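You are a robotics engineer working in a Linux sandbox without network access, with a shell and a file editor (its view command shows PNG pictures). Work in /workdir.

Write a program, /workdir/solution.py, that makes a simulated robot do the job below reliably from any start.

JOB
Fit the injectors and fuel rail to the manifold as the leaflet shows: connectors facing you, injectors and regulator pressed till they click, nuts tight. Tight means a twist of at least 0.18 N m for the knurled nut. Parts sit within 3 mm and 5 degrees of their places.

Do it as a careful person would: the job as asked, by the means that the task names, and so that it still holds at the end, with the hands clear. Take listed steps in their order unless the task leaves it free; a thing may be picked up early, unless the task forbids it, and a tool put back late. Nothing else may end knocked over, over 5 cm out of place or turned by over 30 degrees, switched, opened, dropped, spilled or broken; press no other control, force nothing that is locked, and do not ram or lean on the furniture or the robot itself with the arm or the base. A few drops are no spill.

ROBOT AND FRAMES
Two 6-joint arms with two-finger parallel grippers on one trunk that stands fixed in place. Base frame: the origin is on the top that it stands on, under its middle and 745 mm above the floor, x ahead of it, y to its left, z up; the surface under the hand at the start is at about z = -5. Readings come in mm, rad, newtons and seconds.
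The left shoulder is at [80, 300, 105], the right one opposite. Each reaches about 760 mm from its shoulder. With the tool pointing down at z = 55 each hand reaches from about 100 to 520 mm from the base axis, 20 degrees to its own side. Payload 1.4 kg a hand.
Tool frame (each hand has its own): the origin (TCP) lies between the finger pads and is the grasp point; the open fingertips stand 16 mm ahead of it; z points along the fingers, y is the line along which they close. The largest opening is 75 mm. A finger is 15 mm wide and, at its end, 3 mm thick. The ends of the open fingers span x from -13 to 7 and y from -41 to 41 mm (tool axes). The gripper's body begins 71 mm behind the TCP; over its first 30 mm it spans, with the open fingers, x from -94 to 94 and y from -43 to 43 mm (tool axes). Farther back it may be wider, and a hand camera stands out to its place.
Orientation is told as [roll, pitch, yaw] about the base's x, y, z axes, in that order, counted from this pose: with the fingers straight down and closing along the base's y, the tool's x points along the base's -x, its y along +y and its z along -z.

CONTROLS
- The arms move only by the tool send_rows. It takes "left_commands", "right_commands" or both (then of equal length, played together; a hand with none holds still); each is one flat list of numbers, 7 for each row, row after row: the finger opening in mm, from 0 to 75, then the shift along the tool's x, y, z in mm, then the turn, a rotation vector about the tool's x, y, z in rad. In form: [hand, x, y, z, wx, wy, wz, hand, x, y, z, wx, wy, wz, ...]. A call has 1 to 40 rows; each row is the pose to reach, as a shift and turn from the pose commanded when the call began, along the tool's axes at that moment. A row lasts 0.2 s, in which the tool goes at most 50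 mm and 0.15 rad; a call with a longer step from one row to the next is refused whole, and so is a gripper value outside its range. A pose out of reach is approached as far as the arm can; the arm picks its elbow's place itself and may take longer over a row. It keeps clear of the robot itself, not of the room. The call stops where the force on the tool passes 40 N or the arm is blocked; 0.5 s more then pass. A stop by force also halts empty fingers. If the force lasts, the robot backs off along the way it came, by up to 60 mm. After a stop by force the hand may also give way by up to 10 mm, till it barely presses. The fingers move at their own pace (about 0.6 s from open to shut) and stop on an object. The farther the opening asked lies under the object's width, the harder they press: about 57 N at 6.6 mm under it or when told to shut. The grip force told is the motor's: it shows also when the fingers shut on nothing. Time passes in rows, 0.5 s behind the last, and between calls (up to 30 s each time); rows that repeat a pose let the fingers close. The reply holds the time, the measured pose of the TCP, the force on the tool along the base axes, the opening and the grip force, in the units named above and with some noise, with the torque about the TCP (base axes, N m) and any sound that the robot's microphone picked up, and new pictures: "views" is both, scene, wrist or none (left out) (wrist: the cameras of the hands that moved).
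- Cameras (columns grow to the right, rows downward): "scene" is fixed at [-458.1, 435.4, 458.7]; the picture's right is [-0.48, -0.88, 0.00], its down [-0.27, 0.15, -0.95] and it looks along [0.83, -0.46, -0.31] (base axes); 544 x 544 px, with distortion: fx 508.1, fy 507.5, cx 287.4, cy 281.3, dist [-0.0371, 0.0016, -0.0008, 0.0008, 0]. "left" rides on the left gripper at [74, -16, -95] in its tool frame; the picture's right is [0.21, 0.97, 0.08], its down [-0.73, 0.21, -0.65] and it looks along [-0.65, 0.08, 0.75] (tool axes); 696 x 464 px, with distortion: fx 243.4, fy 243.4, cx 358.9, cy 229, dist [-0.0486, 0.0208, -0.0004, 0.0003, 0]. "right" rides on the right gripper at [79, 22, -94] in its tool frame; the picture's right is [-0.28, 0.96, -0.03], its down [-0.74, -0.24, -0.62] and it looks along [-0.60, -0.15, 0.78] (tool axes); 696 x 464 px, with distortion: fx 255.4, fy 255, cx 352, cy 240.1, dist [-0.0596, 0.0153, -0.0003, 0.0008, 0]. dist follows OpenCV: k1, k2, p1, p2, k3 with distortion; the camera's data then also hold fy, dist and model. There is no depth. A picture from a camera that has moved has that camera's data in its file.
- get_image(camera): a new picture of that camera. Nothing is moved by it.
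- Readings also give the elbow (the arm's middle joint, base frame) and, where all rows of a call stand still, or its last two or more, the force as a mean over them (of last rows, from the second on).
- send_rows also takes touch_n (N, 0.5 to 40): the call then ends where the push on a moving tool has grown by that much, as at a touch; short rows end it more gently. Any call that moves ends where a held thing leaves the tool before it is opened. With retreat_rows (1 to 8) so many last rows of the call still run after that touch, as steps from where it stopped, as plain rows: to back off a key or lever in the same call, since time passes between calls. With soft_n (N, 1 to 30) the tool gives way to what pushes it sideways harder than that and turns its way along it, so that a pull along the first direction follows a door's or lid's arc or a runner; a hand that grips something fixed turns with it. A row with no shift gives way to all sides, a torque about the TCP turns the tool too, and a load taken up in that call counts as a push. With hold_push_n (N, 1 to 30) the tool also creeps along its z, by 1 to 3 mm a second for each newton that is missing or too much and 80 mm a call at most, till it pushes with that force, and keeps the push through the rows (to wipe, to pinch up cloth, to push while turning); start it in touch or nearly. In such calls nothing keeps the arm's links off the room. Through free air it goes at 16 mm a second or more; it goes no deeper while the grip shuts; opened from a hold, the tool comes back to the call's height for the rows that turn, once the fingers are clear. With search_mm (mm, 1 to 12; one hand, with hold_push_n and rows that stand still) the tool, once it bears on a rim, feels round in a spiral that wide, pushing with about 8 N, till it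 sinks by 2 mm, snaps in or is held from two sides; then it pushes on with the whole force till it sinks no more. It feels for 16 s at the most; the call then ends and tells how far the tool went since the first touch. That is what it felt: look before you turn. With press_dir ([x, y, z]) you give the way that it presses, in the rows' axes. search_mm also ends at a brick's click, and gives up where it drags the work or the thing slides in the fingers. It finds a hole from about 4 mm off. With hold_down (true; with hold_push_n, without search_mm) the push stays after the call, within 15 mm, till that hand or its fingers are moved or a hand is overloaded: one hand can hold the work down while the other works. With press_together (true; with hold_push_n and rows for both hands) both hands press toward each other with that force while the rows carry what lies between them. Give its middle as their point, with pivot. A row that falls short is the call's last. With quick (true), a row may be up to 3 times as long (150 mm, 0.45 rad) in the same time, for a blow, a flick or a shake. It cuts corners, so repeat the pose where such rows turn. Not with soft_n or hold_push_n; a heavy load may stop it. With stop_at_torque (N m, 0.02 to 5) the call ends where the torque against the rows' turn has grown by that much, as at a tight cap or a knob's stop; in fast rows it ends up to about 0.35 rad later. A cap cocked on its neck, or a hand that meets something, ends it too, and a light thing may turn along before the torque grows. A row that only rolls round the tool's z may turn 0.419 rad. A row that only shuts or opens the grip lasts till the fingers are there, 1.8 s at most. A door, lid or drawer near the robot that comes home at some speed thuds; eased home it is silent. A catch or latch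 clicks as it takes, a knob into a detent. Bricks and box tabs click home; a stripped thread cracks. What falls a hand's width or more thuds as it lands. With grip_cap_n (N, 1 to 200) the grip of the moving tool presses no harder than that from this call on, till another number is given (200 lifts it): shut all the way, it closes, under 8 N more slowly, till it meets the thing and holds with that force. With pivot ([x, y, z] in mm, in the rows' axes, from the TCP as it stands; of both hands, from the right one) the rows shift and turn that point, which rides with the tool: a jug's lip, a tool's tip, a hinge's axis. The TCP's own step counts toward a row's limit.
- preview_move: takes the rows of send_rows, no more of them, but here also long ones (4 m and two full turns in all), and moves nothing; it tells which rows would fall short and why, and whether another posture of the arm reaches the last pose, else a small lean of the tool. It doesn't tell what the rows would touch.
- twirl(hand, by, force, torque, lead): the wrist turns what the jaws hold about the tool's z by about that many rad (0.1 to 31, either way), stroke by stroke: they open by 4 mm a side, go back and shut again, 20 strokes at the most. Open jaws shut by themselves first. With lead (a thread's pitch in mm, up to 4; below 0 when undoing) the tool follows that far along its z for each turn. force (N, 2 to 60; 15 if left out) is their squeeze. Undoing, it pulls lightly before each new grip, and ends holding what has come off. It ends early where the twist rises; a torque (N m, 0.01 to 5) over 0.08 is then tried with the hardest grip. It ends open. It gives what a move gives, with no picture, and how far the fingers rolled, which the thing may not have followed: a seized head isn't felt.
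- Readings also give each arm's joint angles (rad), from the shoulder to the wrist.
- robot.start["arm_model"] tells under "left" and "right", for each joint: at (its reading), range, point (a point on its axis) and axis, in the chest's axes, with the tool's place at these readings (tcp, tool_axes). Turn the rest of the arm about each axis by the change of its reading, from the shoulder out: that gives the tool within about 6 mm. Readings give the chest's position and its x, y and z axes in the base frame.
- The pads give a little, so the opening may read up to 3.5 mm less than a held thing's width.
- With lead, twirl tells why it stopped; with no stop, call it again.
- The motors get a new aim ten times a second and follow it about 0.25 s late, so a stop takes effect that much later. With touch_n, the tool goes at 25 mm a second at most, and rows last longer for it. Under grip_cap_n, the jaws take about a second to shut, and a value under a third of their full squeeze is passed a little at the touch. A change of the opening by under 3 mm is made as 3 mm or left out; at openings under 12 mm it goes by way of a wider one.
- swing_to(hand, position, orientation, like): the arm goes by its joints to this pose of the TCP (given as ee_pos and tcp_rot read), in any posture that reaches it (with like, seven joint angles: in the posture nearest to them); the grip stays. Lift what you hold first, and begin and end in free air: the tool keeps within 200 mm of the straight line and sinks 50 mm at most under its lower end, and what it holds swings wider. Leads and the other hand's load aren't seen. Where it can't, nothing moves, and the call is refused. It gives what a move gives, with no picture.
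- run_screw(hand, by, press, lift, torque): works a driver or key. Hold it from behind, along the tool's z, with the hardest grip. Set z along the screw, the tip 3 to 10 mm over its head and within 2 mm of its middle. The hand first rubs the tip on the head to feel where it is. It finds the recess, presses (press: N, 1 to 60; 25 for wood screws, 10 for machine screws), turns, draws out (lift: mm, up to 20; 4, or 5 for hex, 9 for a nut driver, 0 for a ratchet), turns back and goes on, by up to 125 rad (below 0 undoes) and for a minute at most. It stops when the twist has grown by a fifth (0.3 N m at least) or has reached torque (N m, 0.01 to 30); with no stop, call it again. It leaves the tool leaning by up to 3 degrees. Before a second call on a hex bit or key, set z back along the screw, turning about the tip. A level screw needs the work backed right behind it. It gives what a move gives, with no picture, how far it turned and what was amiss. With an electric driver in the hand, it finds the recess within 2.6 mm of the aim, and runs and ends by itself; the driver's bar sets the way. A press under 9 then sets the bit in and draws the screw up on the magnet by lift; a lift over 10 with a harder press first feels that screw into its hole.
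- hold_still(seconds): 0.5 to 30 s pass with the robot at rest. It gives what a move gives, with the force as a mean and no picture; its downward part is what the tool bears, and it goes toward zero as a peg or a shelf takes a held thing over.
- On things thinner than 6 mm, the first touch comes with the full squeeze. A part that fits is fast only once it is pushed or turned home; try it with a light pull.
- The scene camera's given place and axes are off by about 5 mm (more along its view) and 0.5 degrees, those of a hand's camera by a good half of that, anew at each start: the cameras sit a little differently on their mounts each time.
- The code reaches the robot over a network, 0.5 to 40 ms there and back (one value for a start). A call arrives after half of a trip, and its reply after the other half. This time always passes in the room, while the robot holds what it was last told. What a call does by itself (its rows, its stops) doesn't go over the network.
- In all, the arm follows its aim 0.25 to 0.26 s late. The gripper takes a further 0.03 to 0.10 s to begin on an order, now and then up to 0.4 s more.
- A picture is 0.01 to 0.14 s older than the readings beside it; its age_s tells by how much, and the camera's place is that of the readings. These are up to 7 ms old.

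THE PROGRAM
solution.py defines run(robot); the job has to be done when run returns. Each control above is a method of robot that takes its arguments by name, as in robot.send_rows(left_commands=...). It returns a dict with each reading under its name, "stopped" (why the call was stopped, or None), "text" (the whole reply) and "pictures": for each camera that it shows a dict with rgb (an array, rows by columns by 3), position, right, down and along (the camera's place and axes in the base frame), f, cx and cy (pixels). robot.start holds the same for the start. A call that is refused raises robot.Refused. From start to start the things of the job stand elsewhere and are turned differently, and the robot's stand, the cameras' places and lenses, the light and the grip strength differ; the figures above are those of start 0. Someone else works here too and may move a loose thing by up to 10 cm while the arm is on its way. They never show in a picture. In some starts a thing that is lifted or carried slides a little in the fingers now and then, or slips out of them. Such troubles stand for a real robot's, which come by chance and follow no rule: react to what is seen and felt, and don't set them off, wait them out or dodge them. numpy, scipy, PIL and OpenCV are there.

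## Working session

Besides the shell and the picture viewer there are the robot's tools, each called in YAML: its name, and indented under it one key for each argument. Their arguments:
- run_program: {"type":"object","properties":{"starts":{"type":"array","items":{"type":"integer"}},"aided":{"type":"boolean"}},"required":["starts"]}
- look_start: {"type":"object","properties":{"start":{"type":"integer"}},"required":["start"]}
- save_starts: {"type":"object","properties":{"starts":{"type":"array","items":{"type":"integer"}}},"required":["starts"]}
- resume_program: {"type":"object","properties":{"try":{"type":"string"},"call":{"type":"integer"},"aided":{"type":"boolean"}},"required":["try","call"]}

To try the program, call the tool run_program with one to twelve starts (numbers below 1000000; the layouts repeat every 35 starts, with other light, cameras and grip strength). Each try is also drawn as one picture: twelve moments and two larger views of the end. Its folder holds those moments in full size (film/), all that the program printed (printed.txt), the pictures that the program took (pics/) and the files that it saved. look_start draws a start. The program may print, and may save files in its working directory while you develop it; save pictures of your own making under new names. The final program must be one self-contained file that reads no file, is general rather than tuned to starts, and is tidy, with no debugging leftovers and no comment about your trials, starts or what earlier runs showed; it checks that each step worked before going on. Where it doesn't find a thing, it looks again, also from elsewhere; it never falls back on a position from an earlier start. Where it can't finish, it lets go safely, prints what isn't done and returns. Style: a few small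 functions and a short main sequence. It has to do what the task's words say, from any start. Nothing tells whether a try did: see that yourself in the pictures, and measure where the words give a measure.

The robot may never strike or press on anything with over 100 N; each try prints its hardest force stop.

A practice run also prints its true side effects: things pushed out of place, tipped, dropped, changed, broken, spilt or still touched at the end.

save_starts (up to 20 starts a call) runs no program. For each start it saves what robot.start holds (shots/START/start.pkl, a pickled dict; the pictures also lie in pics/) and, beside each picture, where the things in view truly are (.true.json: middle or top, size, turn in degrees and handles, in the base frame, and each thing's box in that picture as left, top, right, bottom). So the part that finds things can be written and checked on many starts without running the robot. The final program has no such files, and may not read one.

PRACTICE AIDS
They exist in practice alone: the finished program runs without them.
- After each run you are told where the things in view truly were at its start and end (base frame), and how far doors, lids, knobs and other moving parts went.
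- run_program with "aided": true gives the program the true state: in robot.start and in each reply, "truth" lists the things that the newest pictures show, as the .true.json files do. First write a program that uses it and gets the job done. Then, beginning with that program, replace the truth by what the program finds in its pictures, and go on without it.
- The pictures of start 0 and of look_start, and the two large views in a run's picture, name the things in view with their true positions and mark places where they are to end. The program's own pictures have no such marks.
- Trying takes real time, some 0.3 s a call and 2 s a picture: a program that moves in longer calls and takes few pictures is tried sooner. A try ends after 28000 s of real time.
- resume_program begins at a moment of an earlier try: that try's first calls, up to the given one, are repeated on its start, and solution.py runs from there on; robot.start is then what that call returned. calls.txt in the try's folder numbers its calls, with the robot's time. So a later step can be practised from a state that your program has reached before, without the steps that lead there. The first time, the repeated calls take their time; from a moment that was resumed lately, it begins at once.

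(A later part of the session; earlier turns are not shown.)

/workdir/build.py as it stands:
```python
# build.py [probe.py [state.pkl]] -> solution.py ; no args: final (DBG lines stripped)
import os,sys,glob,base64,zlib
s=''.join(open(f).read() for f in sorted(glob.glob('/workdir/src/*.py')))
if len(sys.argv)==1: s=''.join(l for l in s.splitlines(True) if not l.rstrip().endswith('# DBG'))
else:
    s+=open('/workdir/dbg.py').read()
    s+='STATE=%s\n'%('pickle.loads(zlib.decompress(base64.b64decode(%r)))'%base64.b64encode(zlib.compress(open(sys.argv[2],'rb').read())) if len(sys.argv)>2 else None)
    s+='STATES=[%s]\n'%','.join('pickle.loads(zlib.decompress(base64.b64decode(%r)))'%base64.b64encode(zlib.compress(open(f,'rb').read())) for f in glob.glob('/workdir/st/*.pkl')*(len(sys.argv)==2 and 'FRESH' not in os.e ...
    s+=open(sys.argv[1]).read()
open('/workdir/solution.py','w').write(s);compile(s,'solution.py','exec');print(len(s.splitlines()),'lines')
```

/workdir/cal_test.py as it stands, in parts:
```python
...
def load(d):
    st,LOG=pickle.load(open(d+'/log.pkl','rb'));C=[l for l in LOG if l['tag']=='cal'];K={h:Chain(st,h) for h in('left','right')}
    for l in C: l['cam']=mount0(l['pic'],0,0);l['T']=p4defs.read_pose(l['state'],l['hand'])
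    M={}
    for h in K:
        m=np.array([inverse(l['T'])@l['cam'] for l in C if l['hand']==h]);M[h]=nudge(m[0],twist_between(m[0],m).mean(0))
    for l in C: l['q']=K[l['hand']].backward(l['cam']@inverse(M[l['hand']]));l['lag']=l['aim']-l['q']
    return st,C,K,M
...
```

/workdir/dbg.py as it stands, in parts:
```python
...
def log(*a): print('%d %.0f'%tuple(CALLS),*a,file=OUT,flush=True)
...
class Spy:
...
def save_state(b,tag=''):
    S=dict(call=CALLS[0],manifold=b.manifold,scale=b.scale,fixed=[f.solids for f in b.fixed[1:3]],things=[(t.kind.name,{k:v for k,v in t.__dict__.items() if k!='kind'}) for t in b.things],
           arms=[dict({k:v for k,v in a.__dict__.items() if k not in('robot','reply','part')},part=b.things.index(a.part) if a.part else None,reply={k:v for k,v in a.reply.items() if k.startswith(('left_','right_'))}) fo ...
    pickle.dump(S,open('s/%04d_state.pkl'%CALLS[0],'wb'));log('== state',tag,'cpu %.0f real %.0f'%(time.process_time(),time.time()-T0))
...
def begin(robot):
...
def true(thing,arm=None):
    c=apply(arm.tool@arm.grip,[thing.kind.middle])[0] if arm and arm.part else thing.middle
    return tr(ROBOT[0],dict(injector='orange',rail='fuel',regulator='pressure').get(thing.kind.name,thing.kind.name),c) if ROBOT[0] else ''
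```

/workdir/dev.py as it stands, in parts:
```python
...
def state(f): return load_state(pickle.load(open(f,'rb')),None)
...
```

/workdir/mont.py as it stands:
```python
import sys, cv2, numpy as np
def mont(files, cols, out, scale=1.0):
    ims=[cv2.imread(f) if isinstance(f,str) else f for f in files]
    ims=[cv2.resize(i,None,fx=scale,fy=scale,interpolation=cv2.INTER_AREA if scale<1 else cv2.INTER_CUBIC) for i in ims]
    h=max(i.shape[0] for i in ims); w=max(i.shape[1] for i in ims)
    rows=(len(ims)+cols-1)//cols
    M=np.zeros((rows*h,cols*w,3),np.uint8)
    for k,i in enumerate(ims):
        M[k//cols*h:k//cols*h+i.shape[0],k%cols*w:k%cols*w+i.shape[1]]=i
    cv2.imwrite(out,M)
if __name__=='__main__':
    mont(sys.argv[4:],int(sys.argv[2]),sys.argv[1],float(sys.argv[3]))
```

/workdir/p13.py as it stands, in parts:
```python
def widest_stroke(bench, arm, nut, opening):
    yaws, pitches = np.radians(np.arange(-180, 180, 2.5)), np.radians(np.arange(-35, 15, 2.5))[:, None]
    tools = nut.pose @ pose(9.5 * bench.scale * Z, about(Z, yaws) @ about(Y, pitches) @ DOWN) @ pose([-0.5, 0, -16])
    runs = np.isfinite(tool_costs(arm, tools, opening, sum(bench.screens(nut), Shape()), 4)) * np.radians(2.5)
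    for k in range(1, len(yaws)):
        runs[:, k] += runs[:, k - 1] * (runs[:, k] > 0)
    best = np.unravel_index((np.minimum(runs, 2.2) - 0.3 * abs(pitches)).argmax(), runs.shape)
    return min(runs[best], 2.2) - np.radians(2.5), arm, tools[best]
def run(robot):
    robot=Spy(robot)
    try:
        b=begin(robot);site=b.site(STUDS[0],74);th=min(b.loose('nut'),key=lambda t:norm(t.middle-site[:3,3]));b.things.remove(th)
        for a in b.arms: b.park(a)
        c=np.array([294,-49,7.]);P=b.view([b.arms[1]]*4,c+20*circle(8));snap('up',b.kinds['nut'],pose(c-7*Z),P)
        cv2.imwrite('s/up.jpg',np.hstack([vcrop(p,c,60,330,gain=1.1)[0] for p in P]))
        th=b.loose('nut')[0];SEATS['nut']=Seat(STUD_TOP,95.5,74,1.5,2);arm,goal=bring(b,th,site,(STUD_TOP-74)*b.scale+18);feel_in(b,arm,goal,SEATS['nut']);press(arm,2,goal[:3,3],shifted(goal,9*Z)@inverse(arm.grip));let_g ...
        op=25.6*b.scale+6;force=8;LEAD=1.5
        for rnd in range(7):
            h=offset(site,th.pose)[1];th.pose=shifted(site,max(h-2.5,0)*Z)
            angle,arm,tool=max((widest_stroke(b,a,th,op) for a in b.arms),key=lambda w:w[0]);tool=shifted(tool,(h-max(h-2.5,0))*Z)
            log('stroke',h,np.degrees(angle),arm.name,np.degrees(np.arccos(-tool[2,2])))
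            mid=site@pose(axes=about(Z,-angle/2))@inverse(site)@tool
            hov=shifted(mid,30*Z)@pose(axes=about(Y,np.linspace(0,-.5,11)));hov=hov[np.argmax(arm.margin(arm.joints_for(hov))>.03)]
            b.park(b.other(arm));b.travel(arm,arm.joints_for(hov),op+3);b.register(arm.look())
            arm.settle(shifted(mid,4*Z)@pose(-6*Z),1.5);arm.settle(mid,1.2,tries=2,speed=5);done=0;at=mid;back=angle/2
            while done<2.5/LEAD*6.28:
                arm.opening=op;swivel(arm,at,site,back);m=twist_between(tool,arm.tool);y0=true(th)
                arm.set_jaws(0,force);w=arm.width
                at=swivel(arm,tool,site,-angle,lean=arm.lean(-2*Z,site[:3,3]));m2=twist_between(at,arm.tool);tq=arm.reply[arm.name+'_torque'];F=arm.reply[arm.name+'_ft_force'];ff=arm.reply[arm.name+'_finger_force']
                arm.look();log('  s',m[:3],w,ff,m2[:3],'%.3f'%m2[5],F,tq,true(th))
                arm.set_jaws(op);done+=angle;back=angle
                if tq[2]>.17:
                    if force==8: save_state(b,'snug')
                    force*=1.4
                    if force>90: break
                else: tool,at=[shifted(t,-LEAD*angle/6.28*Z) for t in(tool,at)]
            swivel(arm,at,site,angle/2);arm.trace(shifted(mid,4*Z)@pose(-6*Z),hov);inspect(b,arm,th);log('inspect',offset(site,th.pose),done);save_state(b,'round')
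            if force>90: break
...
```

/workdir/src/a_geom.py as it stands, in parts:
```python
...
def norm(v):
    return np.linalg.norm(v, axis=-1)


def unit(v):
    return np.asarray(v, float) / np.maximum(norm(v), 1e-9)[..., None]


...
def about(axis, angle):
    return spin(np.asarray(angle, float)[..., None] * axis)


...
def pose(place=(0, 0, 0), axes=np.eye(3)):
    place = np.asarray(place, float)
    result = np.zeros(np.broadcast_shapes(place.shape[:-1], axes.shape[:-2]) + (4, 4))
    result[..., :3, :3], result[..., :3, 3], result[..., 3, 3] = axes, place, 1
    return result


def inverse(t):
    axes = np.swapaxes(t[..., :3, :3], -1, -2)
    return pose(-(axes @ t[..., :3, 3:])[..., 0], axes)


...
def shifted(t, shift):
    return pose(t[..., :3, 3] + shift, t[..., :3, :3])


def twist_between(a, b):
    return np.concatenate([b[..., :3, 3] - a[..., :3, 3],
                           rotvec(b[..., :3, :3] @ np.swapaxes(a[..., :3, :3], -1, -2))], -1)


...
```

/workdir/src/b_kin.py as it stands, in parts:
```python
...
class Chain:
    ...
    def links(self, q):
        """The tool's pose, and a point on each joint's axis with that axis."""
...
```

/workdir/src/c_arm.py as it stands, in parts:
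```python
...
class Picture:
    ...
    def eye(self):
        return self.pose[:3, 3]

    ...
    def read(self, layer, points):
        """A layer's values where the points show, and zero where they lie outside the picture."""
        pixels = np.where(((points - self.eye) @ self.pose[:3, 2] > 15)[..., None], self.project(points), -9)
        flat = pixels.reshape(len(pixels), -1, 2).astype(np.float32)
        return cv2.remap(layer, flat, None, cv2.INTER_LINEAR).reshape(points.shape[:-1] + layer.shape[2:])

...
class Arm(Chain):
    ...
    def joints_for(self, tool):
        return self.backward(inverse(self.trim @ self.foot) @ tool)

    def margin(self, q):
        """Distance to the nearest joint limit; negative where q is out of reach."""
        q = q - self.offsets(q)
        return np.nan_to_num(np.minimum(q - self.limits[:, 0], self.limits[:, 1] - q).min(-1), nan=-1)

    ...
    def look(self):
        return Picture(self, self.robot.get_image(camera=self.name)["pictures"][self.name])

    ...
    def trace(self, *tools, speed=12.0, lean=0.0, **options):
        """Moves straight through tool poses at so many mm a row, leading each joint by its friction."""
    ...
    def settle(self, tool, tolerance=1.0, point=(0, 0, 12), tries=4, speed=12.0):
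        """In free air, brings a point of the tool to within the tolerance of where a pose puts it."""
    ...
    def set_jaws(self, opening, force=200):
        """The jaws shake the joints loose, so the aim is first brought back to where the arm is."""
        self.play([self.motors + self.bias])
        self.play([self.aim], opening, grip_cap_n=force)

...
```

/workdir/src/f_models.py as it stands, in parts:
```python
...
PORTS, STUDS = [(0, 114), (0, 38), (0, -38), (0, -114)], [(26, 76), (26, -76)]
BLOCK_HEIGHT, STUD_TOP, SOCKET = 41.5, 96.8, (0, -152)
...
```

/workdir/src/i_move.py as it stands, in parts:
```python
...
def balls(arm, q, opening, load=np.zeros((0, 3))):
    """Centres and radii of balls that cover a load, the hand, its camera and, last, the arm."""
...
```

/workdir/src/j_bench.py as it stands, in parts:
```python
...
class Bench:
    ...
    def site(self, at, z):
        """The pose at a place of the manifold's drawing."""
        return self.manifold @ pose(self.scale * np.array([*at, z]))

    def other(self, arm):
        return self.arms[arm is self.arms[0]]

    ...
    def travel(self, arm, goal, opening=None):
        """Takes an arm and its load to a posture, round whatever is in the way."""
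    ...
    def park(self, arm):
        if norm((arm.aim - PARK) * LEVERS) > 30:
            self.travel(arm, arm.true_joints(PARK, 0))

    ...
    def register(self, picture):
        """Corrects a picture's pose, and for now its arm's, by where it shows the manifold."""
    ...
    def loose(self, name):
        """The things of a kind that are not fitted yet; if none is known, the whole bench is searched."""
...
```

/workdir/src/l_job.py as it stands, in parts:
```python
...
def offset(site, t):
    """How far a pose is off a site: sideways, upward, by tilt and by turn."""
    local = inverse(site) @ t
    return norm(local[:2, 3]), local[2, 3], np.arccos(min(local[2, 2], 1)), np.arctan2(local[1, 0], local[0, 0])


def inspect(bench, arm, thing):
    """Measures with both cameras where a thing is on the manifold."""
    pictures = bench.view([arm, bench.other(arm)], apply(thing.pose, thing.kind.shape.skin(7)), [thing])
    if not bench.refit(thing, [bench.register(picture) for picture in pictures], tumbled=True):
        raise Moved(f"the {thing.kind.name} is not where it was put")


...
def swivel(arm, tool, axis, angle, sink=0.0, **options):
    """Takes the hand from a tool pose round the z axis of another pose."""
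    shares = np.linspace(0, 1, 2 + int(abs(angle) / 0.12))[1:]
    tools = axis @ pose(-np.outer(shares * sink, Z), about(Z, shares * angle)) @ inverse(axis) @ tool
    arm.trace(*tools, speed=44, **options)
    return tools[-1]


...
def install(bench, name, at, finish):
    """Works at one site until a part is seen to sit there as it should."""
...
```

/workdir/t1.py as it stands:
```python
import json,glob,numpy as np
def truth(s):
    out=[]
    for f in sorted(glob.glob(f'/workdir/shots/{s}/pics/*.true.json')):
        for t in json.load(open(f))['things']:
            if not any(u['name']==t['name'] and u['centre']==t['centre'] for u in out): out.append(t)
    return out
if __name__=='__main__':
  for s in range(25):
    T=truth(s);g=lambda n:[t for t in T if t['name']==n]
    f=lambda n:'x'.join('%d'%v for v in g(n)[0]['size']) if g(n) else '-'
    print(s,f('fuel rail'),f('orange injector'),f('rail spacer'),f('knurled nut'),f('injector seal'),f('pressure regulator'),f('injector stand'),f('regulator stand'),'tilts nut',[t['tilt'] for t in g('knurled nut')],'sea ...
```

View /workdir/v/a.png

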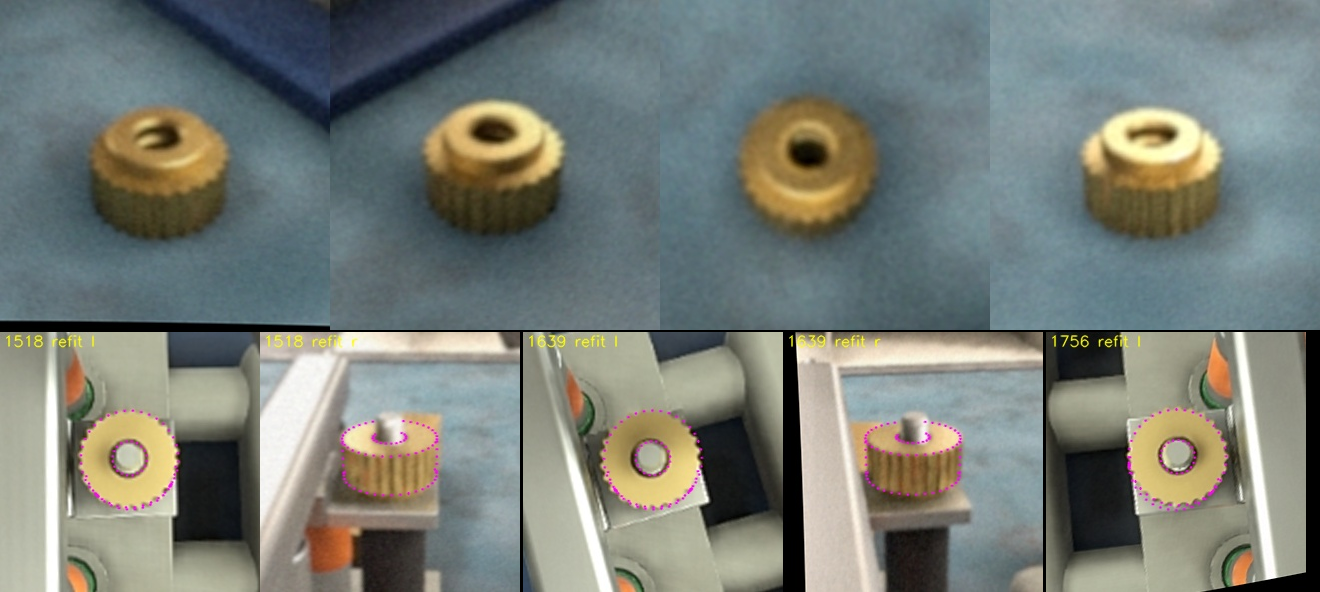

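```bash
cd /workdir
python3 - <<'E'
s=open('p13.py').read()
s=s[:s.index('def run')]+'''def run(robot):
    robot=Spy(robot)
    try:
        b=begin(robot);site=b.site(STUDS[0],74);th=min(b.loose('nut'),key=lambda t:norm(t.middle-site[:3,3]));op=25.6*b.scale+6
        th.pose=shifted(site,-1.5*Z)
        angle,arm,tool=max((widest_stroke(b,a,th,op) for a in b.arms),key=lambda w:w[0])
        log('stroke',np.degrees(angle),arm.name,np.degrees(np.arccos(-tool[2,2])))
        mid=site@pose(axes=about(Z,-angle/2))@inverse(site)@tool
        hov=shifted(mid,30*Z)@pose(axes=about(Y,np.linspace(0,-.5,11)));hov=hov[np.argmax(arm.margin(arm.joints_for(hov))>.03)]
        b.park(b.other(arm));b.travel(arm,arm.joints_for(hov),op+3);b.register(arm.look())
        arm.settle(shifted(mid,4*Z)@pose(-6*Z),1.5);arm.settle(mid,1.2,tries=2,speed=5);at=mid;back=angle/2
        for force in (10,10,15,15,20,20,28,28,40,40,200,200,200):
            arm.opening=op;swivel(arm,at,site,back);arm.settle(tool,1.2,tries=2);m=twist_between(tool,arm.tool)
            arm.set_jaws(0,force);w=arm.width;at=tool;T=[]
            for k in range(3):
                at=swivel(arm,at,site,-angle/3);T+=[arm.reply[arm.name+'_torque'][2],twist_between(at,arm.tool)[5]]
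            arm.look();log('  s',force,m[:3],w,arm.reply[arm.name+'_finger_force'],np.array(T),true(th))
            arm.set_jaws(op);back=angle
        swivel(arm,at,site,angle/2);arm.trace(shifted(mid,4*Z)@pose(-6*Z),hov);th.pose=site;inspect(b,arm,th);log('inspect',offset(site,th.pose));th.fitted=True;save_state(b,'round')
        install(b,'regulator',SOCKET,click_in)
    except Exception: log(traceback.format_exc()[-600:])
'''
open('p14.py','w').write(s)
E
python3 build.py p14.py runs/030_start3/s/1756_state.pkl; tail -1 runs/030_start3/calls.txt
```

```text
1706 lines
1756 2082.4 s get_image
```

resume_program:
  try: "030_start3"
  call: 1756
  aided: true

```text
start 3: the program ran to its end; ended at 2554 s after 428 calls; force stops 0; side effects: none; picture: runs/031_start3/film.png
truly, at the start (base frame, mm): injector seal middle [496.0, 181.0, 0.0], turned 42.0 degrees; injector seal middle [313.0, 237.0, 0.0], turned 61.0 degrees; injector seal middle [155.0, 363.0, 0.0], turned 7.0 degrees; injector seal middle [568.0, 234.0, 0.0], turned 5.0 degrees; fuel rail middle [297.0, -23.0, 19.0], turned -118.0 degrees; rail spacer middle [181.0, -243.0, 26.0], turned 171.0 degrees; rail spacer middle [335.0, -210.0, 26.0], turned -171.0 degrees; orange injector middle [410.0, 450.0, 4.0], turned 41.0 degrees; orange injector middle [268.0, 318.0, 4.0], turned -71.0 degrees; orange injector middle [324.0, 208.0, 4.0], turned -84.0 degrees; orange injector middle [615.0, 360.0, 4.0], turned 136.0 degrees; knurled nut middle [427.0, -317.0, 2.0], turned 8.0 degrees; knurled nut middle [156.0, -186.0, 2.0], turned -130.0 degrees; injector stand middle [432.0, 246.0, 14.0], turned -107.0 degrees; leaflet middle [640.0, -39.0, 134.0], turned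 -93.0 degrees
truly, at the end (base frame, mm): injector seal middle [399.0, 102.0, 40.0], turned 9.0 degrees; injector seal middle [391.0, 29.0, 40.0], turned -175.0 degrees; injector seal middle [375.0, -116.0, 40.0], turned -141.0 degrees; injector seal middle [383.0, -43.0, 40.0], turned 108.0 degrees; fuel rail middle [399.0, -12.0, 119.0], turned -96.0 degrees; rail spacer middle [403.0, -83.0, 71.0], turned -156.0 degrees; rail spacer middle [420.0, 62.0, 71.0], turned -117.0 degrees; orange injector middle [367.0, -116.0, 68.0], turned -96.0 degrees; orange injector middle [384.0, 30.0, 68.0], turned -97.0 degrees; orange injector middle [392.0, 103.0, 68.0], turned -96.0 degrees; orange injector middle [376.0, -43.0, 68.0], turned -98.0 degrees; knurled nut middle [294.0, -49.0, 2.0], turned 31.0 degrees; knurled nut middle [420.0, 63.0, 115.0], turned -36.0 degrees; pressure regulator middle [370.0, -153.0, 158.0], turned -153.0 degrees; regulator stand middle [258.0, -217.0, 4.0], turned -55.0 degrees; leaflet middle [640.0, -39.0, 134.0], turned -93.0 degrees
```

```bash
cd /workdir && N=80 W=190 ./lg 031_start3 'stroke| s |inspect|!!|MISH|Trace|Err|plan|feel|press|reach|sight|grip|stock'
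```

```text
1756 0 stroke 39.999999999999986 left 7.609069122114825
1773 2103 s 10 [-0.72 -0.41 0.62] 23.8 10.8 [0.03 0. 0.1 0.01 0.09 0.01] [([420 63 115] tilt 0 yaw -19 [107 122])]
1784 2114 s 10 [0.06 0.74 1.89] 24.1 11.5 [0.02 0. 0.15 0.01 0.09 0.01] [([420 63 115] tilt 0 yaw -19 [107 122])]
1795 2124 s 15 [0.23 0.62 0.07] 24.1 11.7 [0. 0. 0.12 0.01 0.04 0. ] [([420 63 115] tilt 0 yaw -19 [107 122])]
1806 2134 s 15 [-0.38 1.99 -1.49] 24.1 15.7 [0.02 -0. 0.18 0.02 0.07 0.01] [([420 63 115] tilt 0 yaw -20 [107 122])]
1816 2144 s 20 [-0.66 -0.06 0.38] 23.8 18 [0.04 0. 0.19 0.02 0.09 0.01] [([420 63 115] tilt 0 yaw -20 [107 122])]
1827 2154 s 20 [0.17 1.5 -0.07] 23.8 17.4 [0.03 0.01 0.18 0.02 0.11 0.02] [([420 63 115] tilt 0 yaw -20 [107 122])]
1838 2164 s 28 [-0.29 1.55 -5.11] 23.8 28.2 [0.07 0.02 0.31 0.04 0.18 0.03] [([420 63 115] tilt 0 yaw -25 [107 122])]
1849 2175 s 28 [0.37 1.84 1.01] 23.5 28.7 [0.16 0.02 0.26 0.03 0.2 0.03] [([420 63 115] tilt 0 yaw -25 [107 122])]
1860 2185 s 40 [-0.81 -1.3 2.51] 23.2 35.4 [0.21 0.02 0.23 0.03 0.26 0.03] [([420 63 115] tilt 0 yaw -26 [107 122])]
1871 2197 s 40 [-1.01 1.87 -1.67] 23.5 35 [0.23 0.03 0.28 0.03 0.31 0.04] [([420 63 115] tilt 0 yaw -27 [107 122])]
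1882 2206 s 200 [-0.3 1.62 -1.02] 23.2 57.1 [0.57 0.07 0.22 0.03 0.58 0.07] [([420 63 115] tilt 0 yaw -34 [107 122])]
1893 2216 s 200 [1.48 0.36 4.38] 22.9 57 [0.59 0.07 0.26 0.03 0.49 0.06] [([420 63 115] tilt 0 yaw -35 [107 122])]
1904 2227 s 200 [0.69 0.67 -1.14] 23.2 57.1 [0.59 0.07 0.27 0.04 0.51 0.06] [([420 63 115] tilt 0 yaw -36 [107 122])]
1912 2245 inspect (np.float64(0.7586381912816257) np.float64(1.4089407343333136) np.float64(0.009651879357553267) np.float64(0.0005546697960395816))
1912 2245 plan regulator [168.53 -42.55 19.56] direct 0.84 right hold 0 pitch -82 [369.14 -152.42 134.68]
1924 2263 grip regulator width 29 of 30.2 43.5 off [-0.66 0.85 -0.52]
1934 2279 sight regulator 0.39 1 [2.45 0.41 -2.14 -0.01 0.29 0.1 ]
1940 2284 sight regulator 0.47 1 [-0.67 -0.17 1.5 0.04 -0.2 -0.3 ]
1940 2284 feel [0.54 -1.31 3.15] -> [-0.71 0.68 -1.79] seen [0.68 -0.06 -1.3 ] [0.6 0.6 0.9] [([370 -153 168] tilt 0 yaw -159 [140 196])]
1944 2285 sight regulator 0.43 1 [0.11 0.01 -0.48 0.05 0.2 -0.39]
1948 2290 feel [0.27 -0.67 2.47] -> [0.02 1.52 -0.89] seen [0.02 1.52 -0.89] [0.1 -0.8 1.4] [([369 -152 168] tilt 1 yaw -159 [140 197])]
1952 2291 sight regulator 0.38 1 [0.75 0.36 -0.92 0.13 0.25 -0.99]
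1957 2295 sight regulator 0.44 1 [-0.74 -0.55 0.89 -0.02 0.03 0.1 ]
1957 2295 feel [-0.68 -0.54 3.36] -> [-0.45 0.94 -2.15] seen [0.24 0.05 -1.54] [-1.4 -0.3 1] [([368 -153 168] tilt 2 yaw -159 [139 197])]
1961 2297 sight regulator 0.45 1 [-0.16 -0.28 0.37 -0. -0.1 -0. ]
1963 2300 feel [0.77 -0.6 3.31] -> [0.59 0.16 -1.24] seen [0.59 0.16 -1.24] [-0.3 -1.2 0.8] [([369 -152 168] tilt 2 yaw -159 [139 197])]
1969 2304 sight regulator 0.40 1 [1.13 0.25 -0.99 -0.17 -0.63 1.32]
1973 2307 sight regulator 0.41 1 [-0.2 0.56 -0.27 0.15 0.2 -0.99]
1973 2307 feel [0.03 0.46 2.77] -> [0.43 -0.07 -1.99] seen [0.41 0.53 -1.76] [-0.8 -0.6 0.4] [([370 -152 168] tilt 0 yaw -159 [140 196])]
1977 2309 sight regulator 0.34 1 [0.17 0.31 -0.46 0.06 0.13 -0.42]
1983 2314 sight regulator 0.34 1 [-0.36 -0.16 0.23 -0.01 0.24 -0.02]
1983 2314 feel [-0.48 1.17 2.78] -> [0.35 -0.81 -4.11] seen [0.54 -1.07 -3.78] [0.4 0.2 -0.1] [([370 -153 168] tilt 2 yaw -159 [139 197])]
1985 2321 press 8 [-0.65 0.99 1.72] [-1.4 0.1 9] False
1994 2333 inspect regulator aside 0.3 height 6.3 tilt 3 yaw 74.8 False [([369 -154 163] tilt 2 yaw -159 [135 192])]
1994 2333 reach regulator 1.37 right hold 1 pitch -22 turn 0
2005 2350 !! send_rows None heard: snap
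2005 2350 press 15 [-1.33 -0.45 -1.11] [-0.5 0.4 15.2] True
2013 2364 inspect regulator aside 3.2 height 3 tilt 2.7 yaw 73.9 True [([370 -153 159] tilt 1 yaw -159 [130 187])]
2013 2364 plan regulator [366.31 -153.44 165.03] direct 0.51 right hold 1 pitch -30 [369.14 -152.42 134.68]
2023 2380 grip regulator width 29.3 of 30.2 41.7 off [-0.69 -0.38 -0.13]
2024 2381 !! send_rows None heard: pop
2030 2388 sight regulator 0.41 1 [-5.13 0.66 4.46 -0.13 -6.74 0.16]
2036 2394 sight regulator 0.34 1 [-0.1 0.11 -2.96 -0.3 -2.56 0.1 ]
2036 2394 feel [-0.44 0.02 1.7 ] -> [-0.1 -1.02 -2.01] seen [0.94 0.74 -0.05] [0.6 0.6 2.8] [([370 -153 168] tilt 0 yaw -160 [140 196])]
2040 2396 sight regulator 0.31 1 [0.35 -0.44 -1.07 0.94 0.57 -0.24]
2043 2400 feel [-0.65 -0.6 3.31] -> [-1.03 0.79 0.26] seen [-1.03 0.79 0.26] [0.9 0.3 3.3] [([370 -155 168] tilt 2 yaw -160 [139 197])]
2047 2402 sight regulator 0.30 1 [-0.73 0.26 -0.01 -0.09 -1.45 0.1 ]
2050 2406 feel [-0.03 0.03 3.47] -> [0.1 0.82 0.41] seen [0.1 0.82 0.41] [0.8 0 2.9] [([370 -153 168] tilt 3 yaw -159 [139 197])]
2054 2407 sight regulator 0.28 1 [1.37 -0.53 -0.6 0.26 3.62 -0.22]
2057 2412 feel [-0.32 0.7 3.88] -> [-0.62 0.82 0.18] seen [-0.62 0.82 0.18] [0.8 0 3.6] [([369 -153 168] tilt 3 yaw -160 [139 197])]
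2063 2416 sight regulator 0.31 1 [-2.21 0.65 1.98 -0.56 -4.03 0.3 ]
2066 2421 feel [-1.96 1.09 3.2 ] -> [-0.32 0.48 -1.24] seen [-0.32 0.48 -1.24] [0.7 0.4 2] [([369 -154 168] tilt 3 yaw -160 [138 197])]
2070 2422 sight regulator 0.30 1 [-0.07 -0.37 0.5 0.09 0.28 -0.11]
2075 2426 sight regulator 0.36 1 [0.37 0.33 0.02 -0.07 0.72 0.08]
2075 2426 feel [1.36 -0.97 3.43] -> [0.37 0.46 -1.79] seen [1.51 -0.85 -1.5 ] [-0.3 -0.4 2] [([370 -155 168] tilt 3 yaw -160 [139 197])]
2081 2430 sight regulator 0.37 1 [0.55 -0.38 0.05 0.03 0.96 -0.1 ]
2087 2434 sight regulator 0.41 1 [0.74 0.39 -0.32 -0.12 0.19 0.1 ]
2087 2434 feel [-1.41 0.16 4.94] -> [0.95 -1.56 -1.43] seen [0.38 1.16 -0.1 ] [1.3 0.9 2.3] [([369 -153 167] tilt 2 yaw -160 [139 196])]
2093 2438 sight regulator 0.38 1 [-0.13 0.41 -0.05 -0.16 0.48 0.11]
2095 2441 feel [0.43 -0.35 3.03] -> [1.31 0.48 0.17] seen [1.31 0.48 0.17] [0.5 0.7 3.7] [([369 -154 168] tilt 2 yaw -160 [139 196])]
2101 2444 sight regulator 0.28 1 [1.82 -0.47 -1.88 1.18 0.61 -0.34]
2104 2448 feel [-1.02 -0.12 2.45] -> [-0.5 -0.23 1.08] seen [-0.5 -0.23 1.08] [0.5 -0.5 4.8] [([369 -155 168] tilt 3 yaw -159 [139 197])]
2109 2451 sight regulator 0.28 1 [0.16 -0.22 0.06 0.28 0.13 -0.11]
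2113 2456 feel [1.58 -0.32 2.49] -> [-0.38 1.44 1.13] seen [-0.38 1.44 1.13] [-0.5 -0.6 4.1] [([370 -154 169] tilt 3 yaw -159 [139 198])]
2117 2457 sight regulator 0.28 1 [0.22 -0.39 -1. 0.17 0.26 -0.12]
2119 2460 feel [0.03 1.39 3.11] -> [-0.38 1.21 1.61] seen [-0.38 1.21 1.61] [-0.7 -0.9 3.8] [([369 -154 168] tilt 4 yaw -159 [139 198])]
2123 2462 sight regulator 0.29 1 [-0.19 -0.1 0.83 -0.01 -0.25 -0. ]
2127 2466 feel [1.56 -1.95 3.63] -> [0.04 -0.22 2.91] seen [0.04 -0.22 2.91] [-0.6 -0.8 3.7] [([371 -157 170] tilt 4 yaw -159 [141 199])]
2128 2467 MISHAP the regulator doesnt go in set_in
2143 2486 reach regulator 1.18 right hold 1 pitch -22 turn 0
2152 2498 !! send_rows None heard: snap
2152 2498 press 15 [-2.11 -0.83 -3.88] [-0.4 0.1 15.6] True
2160 2512 inspect regulator aside 0.5 height 2 tilt 3.9 yaw 70.8 True [([368 -153 159] tilt 3 yaw -153 [130 188])]
2160 2512 reach regulator 1.05 right hold 1 pitch -22 turn 0
2170 2530 press 15 [-3.48 -2.41 0.12] [0.5 0.3 14.8] False
2172 2534 press 22 [-4.07 -4.6 -4.87] [-0.1 -1 20.7] False
2174 2538 press 28 [-4.58 -3.42 -7.13] [-0.7 -0.9 24.9] False
2176 2542 press 34 [-3.68 -5.24 -8.18] [-0.3 -2 29.3] False
2184 2554 inspect regulator aside 1.6 height 1.4 tilt 0.9 yaw 70.7 True [([370 -153 158] tilt 0 yaw -153 [130 186])]
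```

```bash
cd /workdir
cat > a3.py <<'E'
from dev import *
from t1 import truth
for s in range(25):
    try: T=truth(s)
    except Exception as e: print(s,'none');continue
    r=[t for t in T if 'fuel' in t['name']]
    print(s,[max(t['size']) for t in r],'nut',[(t['size'][2],t['tilt']) for t in T if 'nut' in t['name']],'sp',[t['tilt'] for t in T if 'spacer' in t['name']],'reg',[t['tilt'] for t in T if 'pressure' in t['name']],'inj',[t['tilt'] for t in T if 'orange' in t['name']],'man',[(t['centre'][:2],t['yaw']) for t in T if 'manifold' in t['name']])
import re
b=state('runs/028_start3/s/0931_state.pkl');a=b.arms[0]
R=pickle.load(open('runs/028_start3/prev.pkl','rb'))
q=np.array([r[0] for r in R]);bad=np.array(['body' in r[1] for r in R]);ok=np.array(['every' in r[1] for r in R])
a.foot=np.eye(4);a.trim=np.eye(4)
C,r=balls(a,q,30);sh,el=np.moveaxis(a.links(q)[1][:,1:3,None],1,0);ah=C[:,:-6]-sh;w=unit(el-sh);al=np.clip((ah*w).sum(-1),0,264);d=norm(ah-al[...,None]*w)-r[:-6]
for k in np.argsort(d.min(1))[:34]:
    j=d[k].argmin();print('BAD' if bad[k] else 'ok ' if ok[k] else '?  ','%.0f along %.0f'%(d[k,j],al[k,j]),j-len(r),re.findall(r'short: (row [\d, ]+)',R[k][1]),re.findall(r'short by ([\d.]+) mm',R[k][1]),end=' | ')
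E
python3 a3.py | sed "s/\.0\b//g; s/'//g; s/, /,/g"
```

```text
0 [347] nut [(16,0),(16,0)] sp [0,0] reg [104] inj [90,90,90,90] man []
1 [344] nut [(16,0)] sp [0,0] reg [104] inj [90,90,90,90] man []
2 [342] nut [(16,0),(16,0)] sp [0,0] reg [104] inj [90,90,90,105] man []
3 [318] nut [(14,0),(14,0)] sp [0,0] reg [] inj [90,90,90,90] man []
4 [310] nut [(14,0)] sp [0,0] reg [104] inj [90,90,90,90] man []
5 [355] nut [(16,0),(16,0)] sp [0,0] reg [104] inj [90,90,90] man []
6 [339] nut [(15,0),(15,0)] sp [0,0] reg [104] inj [90,90,92,90] man []
7 [312] nut [(14,0),(14,0)] sp [0,0] reg [104] inj [90,90,90,6] man []
8 [348] nut [(16,0),(16,0)] sp [0,0] reg [104] inj [90,2] man []
9 [307] nut [(14,0)] sp [0,0] reg [104] inj [90,90,90,90] man []
10 [355] nut [(16,0),(16,0)] sp [0,0] reg [104] inj [90,90,90,90] man []
11 [343] nut [(16,0),(16,0)] sp [0,0] reg [104] inj [90,90,90,90] man []
12 [336] nut [(15,0)] sp [0,0] reg [104] inj [90,90,90,90] man []
13 [356] nut [(16,0),(16,0)] sp [0,0] reg [104] inj [79,90,90,90] man []
14 [318] nut [(14,0),(14,0)] sp [0,0] reg [104] inj [90,90,90,90] man []
15 [321] nut [(15,0),(15,0)] sp [0,0] reg [104] inj [25,90,90,90] man []
16 [354] nut [(16,0),(16,0)] sp [0,0] reg [106] inj [90,90,90,90] man []
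17 [325] nut [(15,0)] sp [0,0] reg [104] inj [90,90,90] man []
18 [328] nut [(15,0),(15,0)] sp [0,0] reg [104] inj [90,90,90,90] man []
19 [354] nut [(16,0),(16,0)] sp [0,0] reg [104] inj [90,90,90,91] man []
20 [343] nut [(16,0)] sp [0,0] reg [] inj [90,90,90,90] man []
21 [307] nut [(14,0),(14,0)] sp [0] reg [104] inj [90,90,90,90] man []
22 [337] nut [(15,0)] sp [0,0] reg [104] inj [90,9,90] man []
23 [339] nut [(15,0)] sp [0,0] reg [104] inj [90,90,90,90] man []
24 [323] nut [(15,0),(15,0)] sp [0,0] reg [] inj [90,90,90,90] man []
BAD 40 along 0 -8 [row 2,3,4,5,6 ] [7] | BAD 43 along 16 -7 [row 4,5,6 ] [78] | BAD 45 along 0 -7 [row 3,4,5,6 ] [10] | ok  45 along 109 -7 [] [] | BAD 46 along 21 -7 [row 4,5,6 ] [111] | BAD 47 along 8 -14 [row 3,4,5,6 ] [27] | BAD 50 along 0 -653 [row 4,5,6 ] [3] | ok  50 along 86 -7 [] [] | ok  51 along 0 -248 [] [] | BAD 52 along 0 -274 [row 4,6 ] [34] | ok  53 along 17 -7 [] [] | ok  54 along 20 -7 [] [] | BAD 54 along 0 -230 [row 6 ] [46] | ok  55 along 97 -7 [] [] | ok  58 along 35 -7 [] [] | ok  60 along 0 -7 [] [] | ok  61 along 86 -7 [] [] | ok  61 along 64 -7 [] [] | ok  62 along 86 -7 [] [] | ok  63 along 0 -80 [] [] | ok  64 along 77 -7 [] [] | ok  65 along 109 -7 [] [] | ok  65 along 21 -7 [] [] | ok  66 along 131 -7 [] [] | ok  67 along 7 -251 [] [] | ok  68 along 123 -7 [] [] | ok  68 along 0 -14 [] [] | BAD 68 along 22 -274 [row 3,4,5,6 ] [20] | ok  69 along 0 -7 [] [] | ok  69 along 17 -7 [] [] | ok  69 along 90 -7 [] [] | BAD 69 along 6 -67 [row 5,6 ] [11] | ok  72 along 0 -102 [] [] | ok  73 along 0 -7 [] [] | 
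```

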